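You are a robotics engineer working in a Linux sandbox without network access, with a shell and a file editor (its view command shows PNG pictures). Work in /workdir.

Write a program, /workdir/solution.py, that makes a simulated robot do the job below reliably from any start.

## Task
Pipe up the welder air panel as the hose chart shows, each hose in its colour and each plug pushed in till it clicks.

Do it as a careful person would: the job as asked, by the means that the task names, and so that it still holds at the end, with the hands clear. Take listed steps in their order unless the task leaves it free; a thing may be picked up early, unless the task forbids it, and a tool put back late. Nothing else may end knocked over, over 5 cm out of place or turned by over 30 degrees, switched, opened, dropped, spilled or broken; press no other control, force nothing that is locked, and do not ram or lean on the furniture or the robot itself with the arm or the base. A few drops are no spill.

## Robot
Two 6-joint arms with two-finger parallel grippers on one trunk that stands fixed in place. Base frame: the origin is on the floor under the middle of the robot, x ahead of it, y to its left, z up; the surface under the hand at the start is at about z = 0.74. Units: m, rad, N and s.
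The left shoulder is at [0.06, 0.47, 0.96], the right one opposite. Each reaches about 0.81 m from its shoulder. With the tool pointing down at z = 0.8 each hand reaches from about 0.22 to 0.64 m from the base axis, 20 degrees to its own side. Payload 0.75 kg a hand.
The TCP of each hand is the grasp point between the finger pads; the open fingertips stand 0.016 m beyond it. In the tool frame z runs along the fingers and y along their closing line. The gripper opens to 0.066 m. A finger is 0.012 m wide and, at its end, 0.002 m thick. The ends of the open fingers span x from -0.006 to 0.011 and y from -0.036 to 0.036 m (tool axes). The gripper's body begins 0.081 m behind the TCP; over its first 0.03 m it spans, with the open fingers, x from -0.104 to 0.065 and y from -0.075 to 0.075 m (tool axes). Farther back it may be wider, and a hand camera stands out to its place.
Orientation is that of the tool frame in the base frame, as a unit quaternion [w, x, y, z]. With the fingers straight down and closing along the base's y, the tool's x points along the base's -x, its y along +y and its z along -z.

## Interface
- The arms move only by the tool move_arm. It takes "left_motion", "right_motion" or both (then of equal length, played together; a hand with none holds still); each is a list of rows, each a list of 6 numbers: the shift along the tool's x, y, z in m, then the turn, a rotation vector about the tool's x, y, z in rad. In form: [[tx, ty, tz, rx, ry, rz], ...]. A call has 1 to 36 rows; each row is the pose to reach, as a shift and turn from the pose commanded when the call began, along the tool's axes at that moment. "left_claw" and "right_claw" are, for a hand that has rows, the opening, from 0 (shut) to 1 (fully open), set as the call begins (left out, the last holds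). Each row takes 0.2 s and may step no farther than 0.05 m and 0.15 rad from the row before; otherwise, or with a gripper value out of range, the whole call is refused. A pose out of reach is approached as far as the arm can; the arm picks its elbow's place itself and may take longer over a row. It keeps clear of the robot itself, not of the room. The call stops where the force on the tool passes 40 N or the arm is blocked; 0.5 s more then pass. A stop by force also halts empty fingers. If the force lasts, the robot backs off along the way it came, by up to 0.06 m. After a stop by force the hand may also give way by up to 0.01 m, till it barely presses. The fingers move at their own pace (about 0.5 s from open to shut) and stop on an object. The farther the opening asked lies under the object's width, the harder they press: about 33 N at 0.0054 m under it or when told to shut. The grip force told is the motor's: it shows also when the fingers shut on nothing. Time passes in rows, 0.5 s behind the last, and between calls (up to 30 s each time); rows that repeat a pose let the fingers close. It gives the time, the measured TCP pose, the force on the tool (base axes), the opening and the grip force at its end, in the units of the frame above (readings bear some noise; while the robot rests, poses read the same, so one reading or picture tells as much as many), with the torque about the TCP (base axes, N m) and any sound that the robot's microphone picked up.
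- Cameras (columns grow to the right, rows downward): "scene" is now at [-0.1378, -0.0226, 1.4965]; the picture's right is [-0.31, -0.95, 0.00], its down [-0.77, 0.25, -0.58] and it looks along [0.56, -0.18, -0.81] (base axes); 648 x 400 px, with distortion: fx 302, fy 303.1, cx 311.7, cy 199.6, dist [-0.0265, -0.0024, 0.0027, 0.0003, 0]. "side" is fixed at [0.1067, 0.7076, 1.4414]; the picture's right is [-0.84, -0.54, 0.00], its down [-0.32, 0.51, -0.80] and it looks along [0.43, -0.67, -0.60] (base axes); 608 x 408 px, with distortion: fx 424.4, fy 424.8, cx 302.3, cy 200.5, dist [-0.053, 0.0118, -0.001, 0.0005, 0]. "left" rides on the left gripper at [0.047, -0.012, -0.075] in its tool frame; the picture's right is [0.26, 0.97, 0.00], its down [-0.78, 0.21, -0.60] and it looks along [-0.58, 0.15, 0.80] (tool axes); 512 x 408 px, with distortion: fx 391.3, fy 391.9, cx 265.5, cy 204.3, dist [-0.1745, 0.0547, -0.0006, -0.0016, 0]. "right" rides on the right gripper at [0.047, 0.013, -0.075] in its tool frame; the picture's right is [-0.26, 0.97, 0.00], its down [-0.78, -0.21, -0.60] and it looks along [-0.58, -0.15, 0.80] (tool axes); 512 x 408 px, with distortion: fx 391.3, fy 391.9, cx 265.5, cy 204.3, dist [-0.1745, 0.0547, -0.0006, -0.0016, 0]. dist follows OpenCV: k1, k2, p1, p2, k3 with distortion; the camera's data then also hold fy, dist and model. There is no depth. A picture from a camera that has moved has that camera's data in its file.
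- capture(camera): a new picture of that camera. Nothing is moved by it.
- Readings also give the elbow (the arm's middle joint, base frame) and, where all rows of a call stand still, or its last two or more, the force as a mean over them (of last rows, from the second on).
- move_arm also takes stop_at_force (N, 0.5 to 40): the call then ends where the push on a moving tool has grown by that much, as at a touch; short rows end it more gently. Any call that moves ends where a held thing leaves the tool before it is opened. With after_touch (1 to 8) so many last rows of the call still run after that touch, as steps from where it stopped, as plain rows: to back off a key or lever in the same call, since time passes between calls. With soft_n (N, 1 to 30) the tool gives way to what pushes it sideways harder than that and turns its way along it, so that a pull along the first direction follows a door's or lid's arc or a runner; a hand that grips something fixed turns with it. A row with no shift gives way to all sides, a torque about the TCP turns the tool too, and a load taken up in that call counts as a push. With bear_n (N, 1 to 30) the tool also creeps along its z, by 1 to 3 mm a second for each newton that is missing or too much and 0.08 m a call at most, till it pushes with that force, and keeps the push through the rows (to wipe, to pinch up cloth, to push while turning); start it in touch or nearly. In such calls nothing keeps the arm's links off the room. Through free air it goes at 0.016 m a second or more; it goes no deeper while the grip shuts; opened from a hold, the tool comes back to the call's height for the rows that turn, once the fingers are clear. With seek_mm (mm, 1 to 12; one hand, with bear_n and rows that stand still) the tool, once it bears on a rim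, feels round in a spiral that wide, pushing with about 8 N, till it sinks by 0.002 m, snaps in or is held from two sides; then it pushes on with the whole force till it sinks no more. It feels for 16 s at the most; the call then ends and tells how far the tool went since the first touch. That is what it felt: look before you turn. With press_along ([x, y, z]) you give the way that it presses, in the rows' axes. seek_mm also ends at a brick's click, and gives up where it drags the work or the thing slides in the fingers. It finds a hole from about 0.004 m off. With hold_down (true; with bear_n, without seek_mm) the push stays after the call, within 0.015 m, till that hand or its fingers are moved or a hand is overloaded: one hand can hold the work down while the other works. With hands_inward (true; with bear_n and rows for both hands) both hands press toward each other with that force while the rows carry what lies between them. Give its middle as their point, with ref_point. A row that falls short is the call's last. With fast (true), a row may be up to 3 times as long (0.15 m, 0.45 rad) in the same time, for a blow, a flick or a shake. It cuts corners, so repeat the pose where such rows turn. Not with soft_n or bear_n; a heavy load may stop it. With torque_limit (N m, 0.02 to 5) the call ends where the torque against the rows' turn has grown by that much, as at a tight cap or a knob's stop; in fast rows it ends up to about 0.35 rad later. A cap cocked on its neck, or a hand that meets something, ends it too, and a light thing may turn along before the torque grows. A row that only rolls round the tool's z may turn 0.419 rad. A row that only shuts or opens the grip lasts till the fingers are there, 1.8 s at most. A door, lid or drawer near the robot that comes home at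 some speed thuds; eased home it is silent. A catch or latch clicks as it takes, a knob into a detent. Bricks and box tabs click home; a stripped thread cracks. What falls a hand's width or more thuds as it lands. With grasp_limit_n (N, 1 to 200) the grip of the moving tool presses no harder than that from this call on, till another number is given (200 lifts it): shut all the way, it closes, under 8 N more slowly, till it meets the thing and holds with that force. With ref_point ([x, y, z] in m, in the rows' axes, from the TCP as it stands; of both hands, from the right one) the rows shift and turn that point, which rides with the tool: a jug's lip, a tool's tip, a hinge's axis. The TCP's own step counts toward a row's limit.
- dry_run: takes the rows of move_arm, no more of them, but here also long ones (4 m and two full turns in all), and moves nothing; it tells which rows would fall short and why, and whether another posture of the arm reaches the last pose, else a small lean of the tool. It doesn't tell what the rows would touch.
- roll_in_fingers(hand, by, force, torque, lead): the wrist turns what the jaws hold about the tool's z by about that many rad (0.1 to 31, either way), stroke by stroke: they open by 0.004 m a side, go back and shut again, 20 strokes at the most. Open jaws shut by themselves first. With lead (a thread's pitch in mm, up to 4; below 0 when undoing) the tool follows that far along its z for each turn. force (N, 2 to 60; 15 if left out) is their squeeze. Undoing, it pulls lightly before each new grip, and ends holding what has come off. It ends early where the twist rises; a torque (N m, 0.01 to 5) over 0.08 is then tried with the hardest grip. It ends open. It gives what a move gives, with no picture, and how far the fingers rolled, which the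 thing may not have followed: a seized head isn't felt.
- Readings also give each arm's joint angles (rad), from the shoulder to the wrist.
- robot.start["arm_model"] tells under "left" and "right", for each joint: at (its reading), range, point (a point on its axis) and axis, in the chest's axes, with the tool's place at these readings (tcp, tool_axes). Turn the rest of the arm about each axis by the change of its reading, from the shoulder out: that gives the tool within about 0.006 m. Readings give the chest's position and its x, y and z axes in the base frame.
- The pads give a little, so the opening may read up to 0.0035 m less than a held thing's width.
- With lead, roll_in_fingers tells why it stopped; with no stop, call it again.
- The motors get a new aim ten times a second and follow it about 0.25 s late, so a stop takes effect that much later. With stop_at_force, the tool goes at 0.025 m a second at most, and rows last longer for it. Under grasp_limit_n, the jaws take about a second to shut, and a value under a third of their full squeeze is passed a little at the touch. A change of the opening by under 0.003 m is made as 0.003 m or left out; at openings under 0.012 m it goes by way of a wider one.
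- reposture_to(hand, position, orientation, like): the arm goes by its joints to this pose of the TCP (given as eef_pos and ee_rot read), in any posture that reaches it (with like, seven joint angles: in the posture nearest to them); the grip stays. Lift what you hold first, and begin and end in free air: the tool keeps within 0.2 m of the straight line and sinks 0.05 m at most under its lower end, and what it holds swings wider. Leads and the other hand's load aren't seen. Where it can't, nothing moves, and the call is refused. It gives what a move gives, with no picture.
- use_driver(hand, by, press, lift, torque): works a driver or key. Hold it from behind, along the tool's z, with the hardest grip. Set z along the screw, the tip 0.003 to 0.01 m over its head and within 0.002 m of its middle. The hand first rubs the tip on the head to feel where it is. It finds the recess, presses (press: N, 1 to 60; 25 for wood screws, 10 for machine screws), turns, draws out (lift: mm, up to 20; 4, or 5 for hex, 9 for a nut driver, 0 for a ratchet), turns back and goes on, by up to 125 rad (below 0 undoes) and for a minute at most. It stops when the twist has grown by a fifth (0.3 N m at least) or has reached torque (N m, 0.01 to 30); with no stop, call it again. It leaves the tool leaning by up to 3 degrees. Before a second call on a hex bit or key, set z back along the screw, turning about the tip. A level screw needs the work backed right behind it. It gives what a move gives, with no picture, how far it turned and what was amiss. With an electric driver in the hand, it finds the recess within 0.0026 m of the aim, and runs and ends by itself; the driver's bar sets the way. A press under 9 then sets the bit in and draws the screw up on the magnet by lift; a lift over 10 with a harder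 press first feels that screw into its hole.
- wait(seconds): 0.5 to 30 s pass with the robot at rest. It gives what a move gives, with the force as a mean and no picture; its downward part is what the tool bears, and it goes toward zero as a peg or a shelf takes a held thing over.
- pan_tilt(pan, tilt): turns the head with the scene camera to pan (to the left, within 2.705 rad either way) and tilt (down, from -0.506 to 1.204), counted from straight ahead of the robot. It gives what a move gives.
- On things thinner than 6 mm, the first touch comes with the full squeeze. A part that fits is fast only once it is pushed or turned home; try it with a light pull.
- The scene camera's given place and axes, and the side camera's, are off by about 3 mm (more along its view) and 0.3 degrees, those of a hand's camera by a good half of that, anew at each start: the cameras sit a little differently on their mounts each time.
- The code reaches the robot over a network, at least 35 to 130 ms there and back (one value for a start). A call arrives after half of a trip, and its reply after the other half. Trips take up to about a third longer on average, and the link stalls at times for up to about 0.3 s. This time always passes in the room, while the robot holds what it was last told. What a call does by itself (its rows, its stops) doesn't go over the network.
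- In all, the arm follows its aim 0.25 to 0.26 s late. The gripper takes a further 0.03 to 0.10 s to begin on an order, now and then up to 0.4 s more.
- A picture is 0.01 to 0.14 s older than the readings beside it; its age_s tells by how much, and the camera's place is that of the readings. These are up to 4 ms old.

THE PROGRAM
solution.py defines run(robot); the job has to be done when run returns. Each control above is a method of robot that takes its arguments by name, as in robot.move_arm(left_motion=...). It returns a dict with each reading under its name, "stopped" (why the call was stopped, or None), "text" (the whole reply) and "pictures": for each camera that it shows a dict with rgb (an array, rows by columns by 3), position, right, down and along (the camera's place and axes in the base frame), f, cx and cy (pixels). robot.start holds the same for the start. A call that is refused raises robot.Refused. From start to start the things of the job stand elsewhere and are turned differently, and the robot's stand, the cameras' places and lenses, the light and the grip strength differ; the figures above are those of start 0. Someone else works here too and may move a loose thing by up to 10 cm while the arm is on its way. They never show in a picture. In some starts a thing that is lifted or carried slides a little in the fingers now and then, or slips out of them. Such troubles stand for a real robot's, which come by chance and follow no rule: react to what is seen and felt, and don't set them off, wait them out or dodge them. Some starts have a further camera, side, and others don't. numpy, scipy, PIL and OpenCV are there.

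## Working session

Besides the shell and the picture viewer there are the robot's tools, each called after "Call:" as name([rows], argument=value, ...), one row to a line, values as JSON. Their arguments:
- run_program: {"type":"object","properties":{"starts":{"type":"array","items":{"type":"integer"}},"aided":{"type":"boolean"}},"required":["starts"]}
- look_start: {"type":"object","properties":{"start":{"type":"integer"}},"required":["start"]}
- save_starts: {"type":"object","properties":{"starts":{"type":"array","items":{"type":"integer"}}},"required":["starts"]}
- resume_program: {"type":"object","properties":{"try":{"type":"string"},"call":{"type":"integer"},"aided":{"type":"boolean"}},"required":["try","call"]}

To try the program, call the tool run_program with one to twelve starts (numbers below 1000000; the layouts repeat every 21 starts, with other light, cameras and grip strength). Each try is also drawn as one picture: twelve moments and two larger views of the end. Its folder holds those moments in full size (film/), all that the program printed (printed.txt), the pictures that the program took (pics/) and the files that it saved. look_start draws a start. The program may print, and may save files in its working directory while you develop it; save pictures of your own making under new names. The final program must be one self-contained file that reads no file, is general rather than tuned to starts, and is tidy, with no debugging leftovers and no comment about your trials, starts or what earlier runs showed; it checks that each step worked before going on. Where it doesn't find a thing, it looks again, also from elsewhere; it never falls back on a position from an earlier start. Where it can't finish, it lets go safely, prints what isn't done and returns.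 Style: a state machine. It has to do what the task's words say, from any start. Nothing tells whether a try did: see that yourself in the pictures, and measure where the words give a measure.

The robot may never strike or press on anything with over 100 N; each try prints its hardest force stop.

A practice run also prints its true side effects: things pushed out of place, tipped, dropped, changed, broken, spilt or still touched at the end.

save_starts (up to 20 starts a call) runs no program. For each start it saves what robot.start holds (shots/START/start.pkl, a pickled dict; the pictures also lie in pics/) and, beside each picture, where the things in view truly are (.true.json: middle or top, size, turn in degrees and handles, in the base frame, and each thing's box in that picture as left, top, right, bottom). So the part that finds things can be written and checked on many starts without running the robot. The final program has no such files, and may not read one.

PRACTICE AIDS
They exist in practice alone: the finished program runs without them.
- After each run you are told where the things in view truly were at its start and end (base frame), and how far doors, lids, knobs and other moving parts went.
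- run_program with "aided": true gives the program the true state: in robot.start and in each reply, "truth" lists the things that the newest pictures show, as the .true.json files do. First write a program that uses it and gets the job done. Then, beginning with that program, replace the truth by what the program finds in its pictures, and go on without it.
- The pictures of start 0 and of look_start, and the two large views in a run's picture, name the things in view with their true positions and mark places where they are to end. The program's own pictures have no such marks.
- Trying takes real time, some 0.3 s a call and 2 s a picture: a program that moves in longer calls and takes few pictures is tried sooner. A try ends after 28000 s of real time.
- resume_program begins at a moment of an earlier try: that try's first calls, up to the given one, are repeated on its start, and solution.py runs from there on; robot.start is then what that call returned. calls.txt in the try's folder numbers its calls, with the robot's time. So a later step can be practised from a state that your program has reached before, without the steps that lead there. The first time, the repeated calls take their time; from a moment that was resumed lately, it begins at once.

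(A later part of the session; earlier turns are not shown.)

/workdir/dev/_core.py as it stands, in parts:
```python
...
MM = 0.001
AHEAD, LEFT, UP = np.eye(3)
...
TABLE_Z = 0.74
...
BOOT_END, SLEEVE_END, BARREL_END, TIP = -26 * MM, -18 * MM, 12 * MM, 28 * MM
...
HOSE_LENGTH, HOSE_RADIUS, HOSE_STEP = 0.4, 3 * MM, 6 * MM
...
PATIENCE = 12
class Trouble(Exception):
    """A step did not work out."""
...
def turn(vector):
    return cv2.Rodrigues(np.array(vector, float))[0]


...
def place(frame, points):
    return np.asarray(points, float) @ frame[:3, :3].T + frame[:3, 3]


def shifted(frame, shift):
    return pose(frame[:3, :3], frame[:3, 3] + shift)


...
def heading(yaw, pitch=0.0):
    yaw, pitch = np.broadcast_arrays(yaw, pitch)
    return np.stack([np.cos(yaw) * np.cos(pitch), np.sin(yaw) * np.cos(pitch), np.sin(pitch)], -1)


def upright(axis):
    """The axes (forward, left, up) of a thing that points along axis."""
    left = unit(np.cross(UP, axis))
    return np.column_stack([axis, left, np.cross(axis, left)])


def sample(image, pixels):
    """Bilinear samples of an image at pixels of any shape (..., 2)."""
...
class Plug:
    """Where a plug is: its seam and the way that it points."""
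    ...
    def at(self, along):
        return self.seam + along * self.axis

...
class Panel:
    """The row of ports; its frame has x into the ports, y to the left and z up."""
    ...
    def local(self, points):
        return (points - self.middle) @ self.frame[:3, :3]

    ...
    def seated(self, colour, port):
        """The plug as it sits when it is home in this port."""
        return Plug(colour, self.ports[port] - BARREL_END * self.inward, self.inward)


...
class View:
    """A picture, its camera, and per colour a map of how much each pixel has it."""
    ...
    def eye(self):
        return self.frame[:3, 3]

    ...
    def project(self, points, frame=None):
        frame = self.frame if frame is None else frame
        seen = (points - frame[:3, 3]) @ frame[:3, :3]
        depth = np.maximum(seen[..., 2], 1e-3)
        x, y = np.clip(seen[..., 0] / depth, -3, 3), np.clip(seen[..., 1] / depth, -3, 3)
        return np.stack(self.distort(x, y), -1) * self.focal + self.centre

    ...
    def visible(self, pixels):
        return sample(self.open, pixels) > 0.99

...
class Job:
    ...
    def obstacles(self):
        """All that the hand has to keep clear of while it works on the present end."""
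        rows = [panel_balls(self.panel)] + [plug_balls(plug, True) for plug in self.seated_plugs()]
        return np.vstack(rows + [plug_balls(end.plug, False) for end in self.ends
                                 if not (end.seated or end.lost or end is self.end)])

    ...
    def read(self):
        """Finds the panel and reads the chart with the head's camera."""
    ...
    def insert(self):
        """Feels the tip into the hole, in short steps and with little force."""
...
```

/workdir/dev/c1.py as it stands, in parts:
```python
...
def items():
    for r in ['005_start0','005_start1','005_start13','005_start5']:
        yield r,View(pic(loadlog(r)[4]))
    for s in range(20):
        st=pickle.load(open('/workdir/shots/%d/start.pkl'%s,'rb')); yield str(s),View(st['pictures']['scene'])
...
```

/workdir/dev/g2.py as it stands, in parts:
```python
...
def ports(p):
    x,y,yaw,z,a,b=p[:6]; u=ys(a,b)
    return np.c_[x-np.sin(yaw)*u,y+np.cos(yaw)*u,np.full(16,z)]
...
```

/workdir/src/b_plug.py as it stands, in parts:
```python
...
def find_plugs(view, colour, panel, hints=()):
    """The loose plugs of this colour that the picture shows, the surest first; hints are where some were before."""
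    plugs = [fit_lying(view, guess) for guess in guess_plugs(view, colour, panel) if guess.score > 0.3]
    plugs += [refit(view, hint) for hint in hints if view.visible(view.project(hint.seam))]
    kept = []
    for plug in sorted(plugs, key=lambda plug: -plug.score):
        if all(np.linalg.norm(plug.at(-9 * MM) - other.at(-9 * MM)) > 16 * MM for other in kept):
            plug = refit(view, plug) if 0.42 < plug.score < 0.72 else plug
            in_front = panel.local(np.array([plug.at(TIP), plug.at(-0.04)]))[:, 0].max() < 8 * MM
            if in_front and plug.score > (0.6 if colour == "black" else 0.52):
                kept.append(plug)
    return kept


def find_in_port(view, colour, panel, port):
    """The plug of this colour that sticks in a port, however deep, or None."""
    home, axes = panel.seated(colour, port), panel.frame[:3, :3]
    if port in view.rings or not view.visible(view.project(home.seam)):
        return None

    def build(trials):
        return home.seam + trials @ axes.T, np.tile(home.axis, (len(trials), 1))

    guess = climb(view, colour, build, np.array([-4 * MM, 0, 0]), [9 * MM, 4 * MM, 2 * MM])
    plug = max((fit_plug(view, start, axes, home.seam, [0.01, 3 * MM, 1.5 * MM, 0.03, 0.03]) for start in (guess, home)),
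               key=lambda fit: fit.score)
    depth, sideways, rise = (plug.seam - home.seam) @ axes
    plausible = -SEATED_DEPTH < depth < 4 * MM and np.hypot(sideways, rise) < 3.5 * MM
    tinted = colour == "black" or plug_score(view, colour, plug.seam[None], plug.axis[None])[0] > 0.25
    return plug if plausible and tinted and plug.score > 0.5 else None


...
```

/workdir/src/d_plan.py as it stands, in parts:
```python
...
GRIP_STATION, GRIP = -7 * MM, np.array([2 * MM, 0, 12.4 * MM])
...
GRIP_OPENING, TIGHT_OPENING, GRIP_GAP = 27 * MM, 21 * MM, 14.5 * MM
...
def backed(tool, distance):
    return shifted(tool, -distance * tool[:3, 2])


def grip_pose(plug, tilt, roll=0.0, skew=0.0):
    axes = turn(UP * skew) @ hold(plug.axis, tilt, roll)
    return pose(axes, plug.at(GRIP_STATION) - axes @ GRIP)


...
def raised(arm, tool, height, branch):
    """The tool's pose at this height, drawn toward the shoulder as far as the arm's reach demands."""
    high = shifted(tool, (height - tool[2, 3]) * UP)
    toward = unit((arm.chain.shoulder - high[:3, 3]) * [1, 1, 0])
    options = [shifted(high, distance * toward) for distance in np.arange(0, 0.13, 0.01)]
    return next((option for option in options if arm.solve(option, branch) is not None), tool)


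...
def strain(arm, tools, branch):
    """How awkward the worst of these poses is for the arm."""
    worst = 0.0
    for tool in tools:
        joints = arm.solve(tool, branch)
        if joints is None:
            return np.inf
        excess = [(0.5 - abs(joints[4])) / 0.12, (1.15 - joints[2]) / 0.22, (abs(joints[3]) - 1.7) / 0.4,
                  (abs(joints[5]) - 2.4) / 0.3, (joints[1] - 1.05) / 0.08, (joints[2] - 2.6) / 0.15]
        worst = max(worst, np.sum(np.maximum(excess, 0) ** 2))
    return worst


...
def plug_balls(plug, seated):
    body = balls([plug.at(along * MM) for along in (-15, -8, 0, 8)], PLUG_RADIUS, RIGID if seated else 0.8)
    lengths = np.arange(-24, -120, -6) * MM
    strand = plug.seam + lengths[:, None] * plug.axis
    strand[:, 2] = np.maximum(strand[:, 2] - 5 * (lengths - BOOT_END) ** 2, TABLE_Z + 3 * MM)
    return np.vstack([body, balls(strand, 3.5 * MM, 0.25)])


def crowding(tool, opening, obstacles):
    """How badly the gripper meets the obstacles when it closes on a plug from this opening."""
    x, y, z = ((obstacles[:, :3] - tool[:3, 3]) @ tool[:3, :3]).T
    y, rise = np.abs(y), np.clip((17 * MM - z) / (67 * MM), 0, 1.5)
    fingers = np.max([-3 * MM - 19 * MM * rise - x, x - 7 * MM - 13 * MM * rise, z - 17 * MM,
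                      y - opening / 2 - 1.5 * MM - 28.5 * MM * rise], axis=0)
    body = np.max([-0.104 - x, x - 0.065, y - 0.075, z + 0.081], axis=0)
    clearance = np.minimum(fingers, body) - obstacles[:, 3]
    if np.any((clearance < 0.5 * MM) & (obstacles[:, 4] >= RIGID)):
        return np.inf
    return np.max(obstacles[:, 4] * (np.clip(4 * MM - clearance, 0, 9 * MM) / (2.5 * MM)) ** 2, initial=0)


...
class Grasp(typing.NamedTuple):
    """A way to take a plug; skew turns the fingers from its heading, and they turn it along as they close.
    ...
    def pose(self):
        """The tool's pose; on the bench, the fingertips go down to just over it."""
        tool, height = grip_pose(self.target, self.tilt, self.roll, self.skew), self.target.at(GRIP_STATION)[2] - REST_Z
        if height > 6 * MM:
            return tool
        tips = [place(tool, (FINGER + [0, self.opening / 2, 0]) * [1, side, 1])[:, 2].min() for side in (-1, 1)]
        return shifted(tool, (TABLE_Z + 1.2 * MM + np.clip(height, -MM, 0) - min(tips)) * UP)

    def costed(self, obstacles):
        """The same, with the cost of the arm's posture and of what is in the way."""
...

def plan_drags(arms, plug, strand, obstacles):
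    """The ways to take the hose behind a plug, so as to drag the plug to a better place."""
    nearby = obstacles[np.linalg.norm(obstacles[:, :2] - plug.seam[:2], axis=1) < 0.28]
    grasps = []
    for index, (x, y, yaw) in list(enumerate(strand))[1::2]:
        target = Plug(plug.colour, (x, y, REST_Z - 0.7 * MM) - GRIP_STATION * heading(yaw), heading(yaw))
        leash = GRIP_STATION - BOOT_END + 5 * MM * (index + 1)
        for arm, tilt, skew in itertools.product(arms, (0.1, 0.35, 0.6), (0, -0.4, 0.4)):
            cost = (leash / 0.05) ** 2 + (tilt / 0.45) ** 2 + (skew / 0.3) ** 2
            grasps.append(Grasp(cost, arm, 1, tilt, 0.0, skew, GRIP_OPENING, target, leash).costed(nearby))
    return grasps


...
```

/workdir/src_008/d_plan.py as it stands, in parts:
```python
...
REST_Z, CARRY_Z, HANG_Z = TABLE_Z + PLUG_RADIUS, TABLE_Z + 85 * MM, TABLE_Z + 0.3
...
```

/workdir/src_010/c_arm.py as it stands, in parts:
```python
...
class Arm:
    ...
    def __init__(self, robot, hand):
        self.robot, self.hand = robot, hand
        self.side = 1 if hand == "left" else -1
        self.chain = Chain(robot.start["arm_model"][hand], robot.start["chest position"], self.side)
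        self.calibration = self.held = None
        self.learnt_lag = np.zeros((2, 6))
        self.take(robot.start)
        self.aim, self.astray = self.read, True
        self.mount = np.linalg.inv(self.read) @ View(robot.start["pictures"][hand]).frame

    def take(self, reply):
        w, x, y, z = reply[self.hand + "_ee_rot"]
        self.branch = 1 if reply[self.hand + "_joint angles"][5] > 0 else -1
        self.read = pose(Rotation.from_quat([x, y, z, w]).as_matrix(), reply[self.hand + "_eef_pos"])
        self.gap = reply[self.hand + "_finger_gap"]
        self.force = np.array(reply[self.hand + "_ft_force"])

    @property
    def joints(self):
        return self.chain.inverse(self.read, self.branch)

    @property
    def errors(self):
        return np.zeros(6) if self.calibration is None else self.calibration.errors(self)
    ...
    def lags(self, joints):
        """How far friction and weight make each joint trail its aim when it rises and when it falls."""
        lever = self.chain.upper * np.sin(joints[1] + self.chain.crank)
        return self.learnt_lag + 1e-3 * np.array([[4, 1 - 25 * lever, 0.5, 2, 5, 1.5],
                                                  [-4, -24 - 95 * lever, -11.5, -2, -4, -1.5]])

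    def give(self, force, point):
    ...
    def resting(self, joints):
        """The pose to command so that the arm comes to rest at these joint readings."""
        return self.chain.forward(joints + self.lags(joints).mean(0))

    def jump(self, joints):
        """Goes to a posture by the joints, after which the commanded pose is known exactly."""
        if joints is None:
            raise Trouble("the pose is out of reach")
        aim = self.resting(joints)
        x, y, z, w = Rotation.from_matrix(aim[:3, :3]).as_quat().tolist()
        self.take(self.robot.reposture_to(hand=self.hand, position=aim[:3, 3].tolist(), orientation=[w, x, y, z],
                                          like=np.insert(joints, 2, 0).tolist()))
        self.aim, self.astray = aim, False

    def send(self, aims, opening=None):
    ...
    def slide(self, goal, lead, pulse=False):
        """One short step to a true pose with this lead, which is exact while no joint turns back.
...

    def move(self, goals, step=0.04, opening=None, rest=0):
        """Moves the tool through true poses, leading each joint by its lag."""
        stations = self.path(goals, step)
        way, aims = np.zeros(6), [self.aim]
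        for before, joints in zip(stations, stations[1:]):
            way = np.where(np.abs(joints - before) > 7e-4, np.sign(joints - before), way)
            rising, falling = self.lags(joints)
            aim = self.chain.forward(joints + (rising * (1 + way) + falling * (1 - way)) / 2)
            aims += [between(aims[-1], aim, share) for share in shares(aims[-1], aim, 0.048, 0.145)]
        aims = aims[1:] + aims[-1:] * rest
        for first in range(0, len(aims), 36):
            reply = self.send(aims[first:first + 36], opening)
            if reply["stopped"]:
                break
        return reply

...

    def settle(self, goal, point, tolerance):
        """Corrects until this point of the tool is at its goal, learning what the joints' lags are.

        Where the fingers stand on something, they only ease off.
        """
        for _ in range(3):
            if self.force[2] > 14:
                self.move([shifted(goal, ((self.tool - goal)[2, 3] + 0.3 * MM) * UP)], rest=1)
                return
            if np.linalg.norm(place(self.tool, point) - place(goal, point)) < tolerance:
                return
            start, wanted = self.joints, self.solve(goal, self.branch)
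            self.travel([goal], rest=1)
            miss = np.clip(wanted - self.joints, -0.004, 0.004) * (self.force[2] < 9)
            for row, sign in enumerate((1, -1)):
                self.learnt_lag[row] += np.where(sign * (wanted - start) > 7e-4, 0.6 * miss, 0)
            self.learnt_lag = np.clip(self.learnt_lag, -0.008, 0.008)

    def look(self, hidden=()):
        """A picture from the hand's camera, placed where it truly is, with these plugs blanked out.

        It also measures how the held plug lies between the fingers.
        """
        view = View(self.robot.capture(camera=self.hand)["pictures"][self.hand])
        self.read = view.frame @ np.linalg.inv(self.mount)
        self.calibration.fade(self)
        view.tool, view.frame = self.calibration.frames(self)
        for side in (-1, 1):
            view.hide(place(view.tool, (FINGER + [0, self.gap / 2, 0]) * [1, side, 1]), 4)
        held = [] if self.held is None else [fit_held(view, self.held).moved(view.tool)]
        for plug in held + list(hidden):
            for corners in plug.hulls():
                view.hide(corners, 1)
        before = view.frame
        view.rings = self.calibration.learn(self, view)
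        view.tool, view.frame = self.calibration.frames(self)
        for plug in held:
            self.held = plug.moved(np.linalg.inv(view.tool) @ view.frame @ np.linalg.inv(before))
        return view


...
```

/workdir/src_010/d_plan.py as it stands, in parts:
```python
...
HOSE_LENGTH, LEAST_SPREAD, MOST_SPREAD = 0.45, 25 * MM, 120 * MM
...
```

View /workdir/pics/a.png

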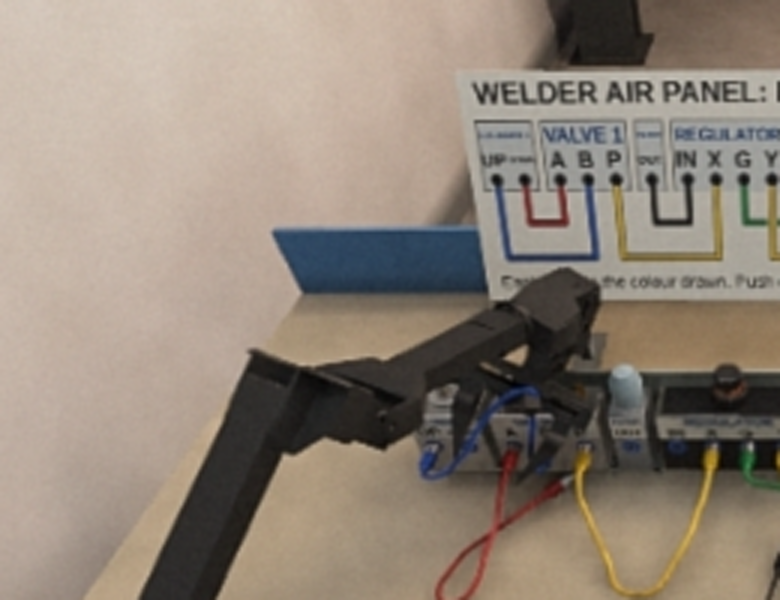

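```bash
cd /workdir; python - <<'E'
import re
def sub(path, old, new, count=1):
    s=open(path).read(); assert s.count(old)>=1, (path, old[:60]); open(path,'w').write(s.replace(old,new,count))
def cut(path, start, stop, new):
    s=open(path).read(); a=s.index(start); b=s.index(stop,a) if stop else len(s); open(path,'w').write(s[:a]+new+s[b:])

# ---- arm
f='src/c_arm.py'
sub(f,"""        self.calibration = self.held = None
        self.learnt_lag = np.zeros((2, 6))
""","""        self.calibration = self.held = None
        self.clicked = False
""")
sub(f,"""        self.force = np.array(reply[self.hand + "_ft_force"])
""","""        self.force = np.array(reply[self.hand + "_ft_force"])
        self.listen(reply)

    def listen(self, reply):
        \"\"\"Notes whether a plug has clicked home, and has not popped out again.\"\"\"
        heard = str(reply.get("heard"))
        self.clicked = (self.clicked or "snap" in heard or "click" in heard) and "pop" not in heard
""")
sub(f,"""        return self.learnt_lag + 1e-3 * np.array([[4, 1 - 25 * lever, 0.5, 2, 5, 1.5],
                                                  [-4, -24 - 95 * lever, -11.5, -2, -4, -1.5]])
""","""        return 1e-3 * np.array([[4, 1 - 25 * lever, 0.5, 2, 5, 1.5], [-4, -24 - 95 * lever, -11.5, -2, -4, -1.5]])
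""")
sub(f,"""        self.take(self.robot.reposture_to(hand=self.hand, position=aim[:3, 3].tolist(), orientation=[w, x, y, z],
                                          like=np.insert(joints, 2, 0).tolist()))
        self.aim, self.astray = aim, False
""","""        reply = self.robot.reposture_to(hand=self.hand, position=aim[:3, 3].tolist(), orientation=[w, x, y, z],
                                        like=np.insert(joints, 2, 0).tolist())
        self.take(reply)
        self.aim, self.astray = aim, False
        if reply["stopped"]:
            self.aim, self.astray = self.resting(self.joints), True
            raise Trouble("the arm was stopped: " + str(reply["stopped"]))
""")
sub(f,"def move(self, goals, step=0.04, opening=None, rest=0):","def move(self, goals, step=0.028, opening=None):")
sub(f,"""        aims = aims[1:] + aims[-1:] * rest
        for first in range(0, len(aims), 36):""","""        for first in range(1, len(aims), 36):""")
cut(f,"    def settle(self","    def look(self","""    def feel(self, goals):
        \"\"\"Goes down through true poses in short steps, until the fingers stand on something.\"\"\"
        for goal in goals:
            if self.force[2] > 9:
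                break
            self.slide(goal, self.lead)
        if self.force[2] > 9 or self.astray:
            self.move([shifted(self.tool, 0.3 * MM * UP)])

""")
sub(f,"""        view = View(self.robot.capture(camera=self.hand)["pictures"][self.hand])
""","""        reply = self.robot.capture(camera=self.hand)
        self.listen(reply)
        view = View(reply["pictures"][self.hand])
""")
sub(f,"""        for plug in held + list(hidden):
""","""        view.bare = view.open.copy()
        for plug in held + list(hidden):
""")

# ---- plugs
f='src/b_plug.py'
sub(f,"[:, 0].max() < 8 * MM","[:, 0].max() < 14 * MM")
sub(f,"    if port in view.rings or not view.visible(view.project(home.seam)):","    if not view.visible(view.project(home.seam)):")
open(f,'a').write('''

def find_strands(views, panel, centre, heights):
    """Spots around centre at which all pictures that show them have a hose.

    Heights tells, for each colour that is sought, how high over the bench such a hose may be.
    """
    grid = np.mgrid[-0.13:0.06:4 * MM, -0.09:0.09:4 * MM, HOSE_RADIUS:max(heights.values()):5 * MM].reshape(3, -1).T
    spots = grid + np.append(centre[:2], TABLE_Z)
    shown, agreed = np.zeros(len(spots), bool), {colour: grid[:, 2] < height for colour, height in heights.items()}
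    for view in views:
        pixels = view.project(spots)
        behind = view.eye + (spots - view.eye) * (view.eye[2] - TABLE_Z) / np.maximum(view.eye[2] - spots[:, 2:], MM)
        seen = view.visible(pixels) & (panel.local(behind)[:, 0] < -8 * MM)
        shown |= seen
        for colour in heights:
            agreed[colour] &= ~seen | (sample(ndimage.maximum_filter(view.colour(colour), 3), pixels) > 0.6)
    return spots[shown & np.any(list(agreed.values()), axis=0)]

''')

# ---- planning
f='src/d_plan.py'
sub(f,"""(abs(joints[5]) - 2.4) / 0.3, (joints[1] - 1.05) / 0.08, (joints[2] - 2.6) / 0.15]
""","""(abs(joints[5]) - 2.4) / 0.3, (joints[1] - 1.05) / 0.08, (joints[2] - 2.6) / 0.15,
                  (tool[2, 3] < 0.87) * (0.25 - backed(tool, 0.1)[0, 3]) / 0.01]
""")
sub(f,"np.arange(-24, -120, -6)","np.arange(-24, -85, -6)")
sub(f,"""    return np.max(obstacles[:, 4] * (np.clip(4 * MM - clearance, 0, 9 * MM) / (2.5 * MM)) ** 2, initial=0)
""","""    caught = np.sum((fingers < 2 * MM) & (y < opening / 2))
    touches = obstacles[:, 4] * (np.clip(4 * MM - clearance, 0, 9 * MM) / (2.5 * MM)) ** 2
    return np.max(touches, initial=0) + 4 * min(caught, 5)
""")
sub(f,'''    """How badly the gripper meets the obstacles when it closes on a plug from this opening."""''',
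'''    """How badly the gripper meets the obstacles, or catches them, when it closes on a plug from this opening."""''')
cut(f,"def plan_drags(",None,'''def hose_target(colour, point, yaw):
    """The plug that the fingers would take if it lay in place of this point of a hose."""
    return Plug(colour, np.append(point[:2], REST_Z - 0.7 * MM) - GRIP_STATION * heading(yaw), heading(yaw))


def plan_leashes(arms, plug, strand, length, obstacles):
    """The ways to take the traced hose behind a plug, best about this far from the boot."""
    nearby = obstacles[np.linalg.norm(obstacles[:, :2] - plug.seam[:2], axis=1) < 0.28]
    grasps = []
    for index, (*point, yaw, ridge) in list(enumerate(strand, 1))[2:]:
        target, along = hose_target(plug.colour, point, yaw), index * HOSE_STEP
        for arm, tilt, skew in itertools.product(arms, (0, 0.25, 0.5), (0, -0.4, 0.4)):
            cost = ((along - length) / 0.025) ** 2 + (tilt / 0.3) ** 2 + (skew / 0.3) ** 2 + 20 * (ridge < 0.25)
            leash = along + GRIP_STATION - BOOT_END
            grasps.append(Grasp(cost, arm, 1, tilt, 0.0, skew, GRIP_OPENING, target, leash).costed(nearby))
    return grasps


def holding(held, plug, lift=0.0):
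    """The tool's pose that has the held plug this far over the place of another."""
    axes = upright(plug.axis) @ held.axes().T
    return pose(axes, plug.seam + lift * UP - axes @ held.seam)


def relay_path(arm, tool, held, panel, goal, landing):
    """The poses that lift a hose clear of the bench, and lay it down with its plugs at goal and landing.

    The other plug hangs below and comes down first; the hand then draws back and aside.
    """
    plug, lane = held.moved(tool), panel.local(np.array([landing.seam, goal.seam]))
    over = Plug(plug.colour, plug.seam - (panel.local(plug.seam)[0] + 0.09) * panel.inward, plug.axis)
    path = [shifted(tool, 0.05 * UP), raised(arm, holding(held, over), REST_Z + RELAY_LIFT, 1)]
    for ahead, aside, lift in ((0.07, 0, RELAY_LIFT), (0.08, 0, 0.17), (0.06, 0.3, 0.12), (0.03, 0.8, 0.06), (0, 1, 0)):
        spot = lying(panel, plug.colour, lane[1, 0] + ahead, np.interp(aside, (0, 1), lane[:, 1]))
        path.append(holding(held, spot, lift + 5 * MM))
    return path


# ---------------------------------------------------------------- planning the order

# The lanes in which a hose may be laid out of the way, how far from the panel its plugs then lie,
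# how far behind the boot it is held for that, and how high it is lifted.
LANES, LANE_DISTANCE, RELAY_LEASH, RELAY_LIFT = np.arange(-0.58, 0.59, 0.04), 0.14, 0.08, 0.27


class End:
    """One end of a hose: the port that it is meant for, and what is known of its plug.

    It is fresh while nothing was moved since it was seen, and tried once it has been put into its port.
    Snags are the setbacks since its hose was last laid anew.
    """

    def __init__(self, colour, port, panel):
        self.colour, self.port, self.partner, self.view = colour, port, None, None
        self.plug = lying(panel, colour, -0.12, Panel.SIDEWAYS[port])
        self.seated = self.fresh = self.tried = False
        self.setbacks = self.snags = self.relays = self.pushes = self.looks = 0
        self.lost = True

    def __str__(self):
        return f"{self.colour} plug for port {self.port + 1}"

    def see(self, plug, view):
        self.plug, self.view, self.lost, self.fresh = plug, view, False, True

    def set_back(self):
        self.setbacks, self.snags = self.setbacks + 1, self.snags + 1

    @property
    def waiting(self):
        return not self.seated and self.setbacks <= PATIENCE


class Step(typing.NamedTuple):
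    """How to begin a loose hose: this end's plug goes into a port or, without one, to a goal on the bench.

    The hose's other plug is expected to come to lie at landing.
    """

    end: End
    port: typing.Optional[int]
    goal: Plug
    landing: Plug


def lying(panel, colour, ahead, sideways, yaw=0.0):
    """A plug on the bench, placed in the panel's frame."""
    return Plug(colour, np.append(place(panel.frame, (ahead, sideways, 0))[:2], REST_Z), turn(UP * yaw) @ panel.inward)


def trailing(panel, colour, port, spread, least=0.0):
    """How a hose's loose plug lies when it is this far to the left of the port that holds the other one."""
    distance = np.interp(abs(spread), (0.085, 0.13, 0.18), (0.03, 0.11, 0.16))
    yaw = np.sign(spread) * np.interp(abs(spread), (0.045, 0.09, 0.13, 0.18), (0, 0.45, 0.95, 1.25))
    return lying(panel, colour, -max(distance, least), Panel.SIDEWAYS[port] + spread, yaw)


def course(first, second):
    """Points of the bench over which the hose with these two plugs runs."""
    share = np.linspace(0, 1, 48)[:, None]
    weights = np.hstack([(1 - share) ** 3, 3 * (1 - share) ** 2 * share, 3 * (1 - share) * share ** 2, share ** 3])
    curves = [weights @ [first.seam, first.at(-leg), second.at(-leg), second.seam] for leg in np.arange(0.05, 0.3, 0.02)]
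    curve = min(curves, key=lambda points: abs(np.linalg.norm(np.diff(points, axis=0), axis=1).sum() - HOSE_LENGTH))
    return np.vstack([first.at(TIP), first.at(BARREL_END), curve, second.at(BARREL_END), second.at(TIP)])


def closeness(points, courses, reach):
    """For each course, from 0 to 1, how near it comes to these points as seen from above."""
    gaps = cdist(points[:, :2], np.vstack(courses)[:, :2]).min(0).reshape(len(courses), -1).min(1)
    return np.clip(1 - gaps / reach, 0, 1) ** 2


def body(plug):
    return np.linspace(plug.at(SLEEVE_END), plug.at(TIP), 6)


def postures(arms, plug):
    """The strain of holding the plug, for each of the arms' usual ways to do so."""
    tools = [grip_pose(plug, tilt) for tilt in (0.4, 0.6, 0.8)]
    return np.array([strain(arm, [tool], branch) + (branch < 0) for arm in arms for tool in tools for branch in (1, -1)])


def stretch(first, second):
    """How awkward it is to bring a plug from one place to another, from the postures at both."""
    return min(np.maximum(first, second).min(), 25)


class Planner:
    """Plans the order of the loose hoses, and which of them are first laid into another lane.

    A piped hose hovers over the bench, so no plug may come to be taken from under or close beside one.
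    Each hose has a lie: its present one, or a lane. A choice names the lie of every loose hose.
    """

    def __init__(self, ends, panel, arms):
        self.panel, self.arms = panel, arms
        hoses = [(end, end.partner) for end in ends if end.port < end.partner.port]
        self.hoses = [hose for hose in hoses if all(end.waiting for end in hose)]
        self.lies = [[end.plug for end in hose] for hose in self.hoses]
        self.lies += [[lying(panel, None, -LANE_DISTANCE, lane + side * 0.025) for side in (1, -1)] for lane in LANES]
        piped = [[panel.seated(end.colour, end.port) for end in hose] for hose in self.hoses]
        piped += [[end.plug for end in hose] for hose in hoses if hose not in self.hoses]
        self.courses = [course(*plugs) for plugs in self.lies + piped]
        self.hovers = np.arange(len(self.courses)) >= len(self.lies)
        self.fixed = np.arange(len(self.lies) + len(self.hoses), len(self.courses))
        self.overlaps = np.array([closeness(points, self.courses, 0.04) for points in self.courses])
        self.in_port = [postures(arms, panel.seated(None, port)) for port in range(len(panel.ports))]
        self.in_lie = [[postures(arms, plug) for plug in lie] for lie in self.lies]
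        self.routes, self.relay, self.order = map(functools.cache, (self.routes, self.relay, self.order))

    def side(self, lie, first):
        """To which side of this one of its plugs the other one lies: 1 for left, -1 for right."""
        plug, other = self.lies[lie][first], self.lies[lie][1 - first]
        return 1 if (other.seam - plug.seam) @ upright(plug.axis)[:, 1] > 0 else -1

    def routes(self, index, lie):
        """The ways to begin a hose from a lie: steps, their own costs, and what each other course adds to them.

        The legs must not cross. The other plug slides forward in its lane, unless the hose draws it along.
        """
        steps, costs, tables, panel = [], [], [], self.panel
        for first, end in enumerate(self.hoses[index]):
            plug, other, side = self.lies[lie][first], self.lies[lie][1 - first], self.side(lie, first)
            port, other_port = sorted((end.port, end.partner.port))[::-side]
            apart = side * (other.seam - panel.ports[port]) @ panel.left
            spread = np.clip(apart, 0.025, 0.14)
            landing = trailing(panel, end.colour, port, side * spread)
            steps.append(Step(end, port, panel.seated(end.colour, port), landing))
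            cramped = np.clip(2 - np.linalg.norm(plug.seam - other.seam) / 0.017, 0, 1)
            costs.append(stretch(self.in_lie[lie][first], self.in_port[port])
                         + stretch(postures(self.arms, landing), self.in_port[other_port])
                         + np.interp(apart, (-0.05, 0.025, 0.06, 0.13, 0.25, 0.5), (12, 4, 1.5, 0, 0, 4))
                         + (lie == index) * (3 * end.snags + 2 * end.lost + 4 * cramped))
            sweep = np.linspace(other.seam, landing.seam, 12)
            tables.append(closeness(body(plug), self.courses, 0.055) * np.where(self.hovers, 18, 5)
                          + closeness(body(landing), self.courses, 0.085) * np.where(self.hovers, 14, 3)
                          + closeness(sweep, self.courses, 0.03) * np.where(self.hovers, 4, 2)
                          + self.overlaps[lie] * np.where(self.hovers, 2, 1))
        return steps, np.array(costs), np.array(tables)

    def relay(self, index, lie):
        """The best way to lay a hose into a lane, after its cost."""
        options = []
        for (first, end), arm in itertools.product(enumerate(self.hoses[index]), self.arms):
            goal, landing = (Plug(end.colour, plug.seam, plug.axis) for plug in self.lies[lie][::-self.side(index, first)])
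            tool = grip_pose(hose_target(end.colour, end.plug.at(BOOT_END - 0.06), np.arctan2(*end.plug.axis[1::-1])), 0)
            path = relay_path(arm, tool, end.plug.moved(np.linalg.inv(tool)), self.panel, goal, landing)
            cost = 3 + 4 * end.relays + 0.5 * end.snags + np.linalg.norm(goal.seam - end.plug.seam) / 0.3
            options.append((cost + strain(arm, path, 1) + min(strain(arm, [tool], 1), 4), Step(end, None, goal, landing)))
        return min(options, key=lambda option: option[0])

    def order(self, choice):
        """The cost of a choice with the best order of piping, and the step that this order begins with."""
        count = len(choice)
        each, subsets = np.arange(count), np.arange(2 ** count)
        done, costs = subsets >> each[:, None] & 1, []
        for index, lie in enumerate(choice):
            _, own, table = self.routes(index, lie)
            others = (each != index)[:, None]
            cost = table[:, choice] @ (others * (1 - done)) + table[:, len(self.lies) + each] @ (others * done)
            costs.append(np.where(done[index], np.inf, cost + (own + table[:, self.fixed].sum(1))[:, None]))
        costs, rest = np.array(costs), np.zeros(len(subsets))
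        for _ in each:
            totals = costs + 0.99 * rest[subsets | 1 << each[:, None]][:, None]
            rest = np.append(totals.min((0, 1))[:-1], 0)
        index, first = np.unravel_index(totals[..., 0].argmin(), (count, 2))

        moved = each != choice
        final, present = (self.overlaps[np.ix_(choice, lies)] * (1 - np.eye(count)) for lies in (choice, each))
        clashes = final[moved].sum() + np.minimum(present, present.T)[moved].sum()
        relays = sum(self.relay(index, choice[index])[0] for index in each[moved])
        return rest[0] + relays + 5 * clashes, self.routes(index, choice[index])[0][first]

    def next_step(self):
        """Searches the choices, with one relay more each round, and gives the first step of the best."""
        count = len(self.hoses)
        best = tuple(range(count))
        beam = [best]
        for _ in range(min(count, 5)):
            wider = {choice[:index] + (lie,) + choice[index + 1:] for choice in beam for index in range(count)
                     for lie in range(count, len(self.lies)) if self.relay(index, lie)[0] < 30}
            beam = sorted(sorted(wider), key=lambda choice: self.order(choice)[0])[:10]
            best = min([best] + beam, key=lambda choice: self.order(choice)[0])
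        moved = [index for index in range(count) if best[index] != index]
        if not moved:
            return self.order(best)[1]
        index = min(moved, key=lambda index: np.delete(self.overlaps[best[index], :count], index).sum())
        return self.relay(index, best[index])[1]


def plan_rest(arm, end, panel, arms, courses, obstacles, chance):
    """A free place on the bench for the held plug of a hose whose other plug is in its port."""
    side, home = np.sign(end.partner.port - end.port), postures(arms, panel.seated(end.colour, end.port))
    options = []
    for spread, least in itertools.product(np.arange(-0.17, 0.18, 0.01), (0.07, 0.1, 0.13)):
        plug = trailing(panel, end.colour, end.partner.port, side * spread, least)
        tool = holding(arm.held, plug, 2 * MM)
        cost = strain(arm, [tool, shifted(tool, 0.07 * UP)], arm.branch) + crowding(tool, 0.035, obstacles)
        cost += stretch(postures(arms, plug), home) + 16 * closeness(body(plug), courses, 0.06).sum()
        cost += np.interp(spread, (-0.04, 0, 0.05, 0.13, 0.17), (6, 10, 0, 0, 1.5)) + min(end.setbacks, 3) * chance.random()
        options.append((cost, plug))
    return min(options, key=lambda option: option[0])[1]

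''')
E
cat dev/o1.py
```

```text
from lib import *
import _core
for s in range(0,20,4):
    st=pickle.load(open('/workdir/shots/%d/start.pkl'%s,'rb')); arms=[Arm(Fake(st),h) for h in HANDS]
    P=Panel(*find_panel(View(st['pictures']['scene']))); ends=[]
    rng=np.random.default_rng(s)
    for (c,ports),y in zip([('red',(1,2)),('blue',(0,3)),('yellow',(4,7)),('green',(8,10)),('black',(5,6)),('red',(12,15)),('yellow',(9,11)),('blue',(13,14))],np.arange(0.37,-0.4,-0.106)):
        a,b=(End(c,p,P) for p in ports); a.partner,b.partner=b,a; ends+=[a,b]; ax=heading(rng.normal()*0.15); m=np.array([rng.uniform(0.37,0.5),P.middle[1]+y+rng.normal()*0.01,REST_Z])
        for e,sg in ((a,1),(b,-1)): e.plug=Plug(c,m+sg*0.024*upright(ax)[:,1],ax); e.lost=False
    out=[]; t=time.time()
    for k in range(8):
        r=plan_order(ends,P,arms); e=r.end; cr=r.port!=e.port
        out.append('%s%d%s%s(%d;%.0f)'%(e.colour[:3],r.port,'x' if cr else '','o%d'%abs(r.detour[1]*1000) if r.detour.any() else '',P.local(r.landing.seam)[1]*1000,r.cost)); e.port,e.partner.port=r.port,r.other_port; e.seated=e.partner.seated=True
    print(s,'%.3f'%P.middle[1],' '.join(out),'%.1fs'%(time.time()-t))
t=time.time(); g=plan_grasps(arms,ends[4].plug,P,4,panel_balls(P)); print(len(g),min(g,key=lambda g:g.cost)[2:7],time.time()-t)
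```

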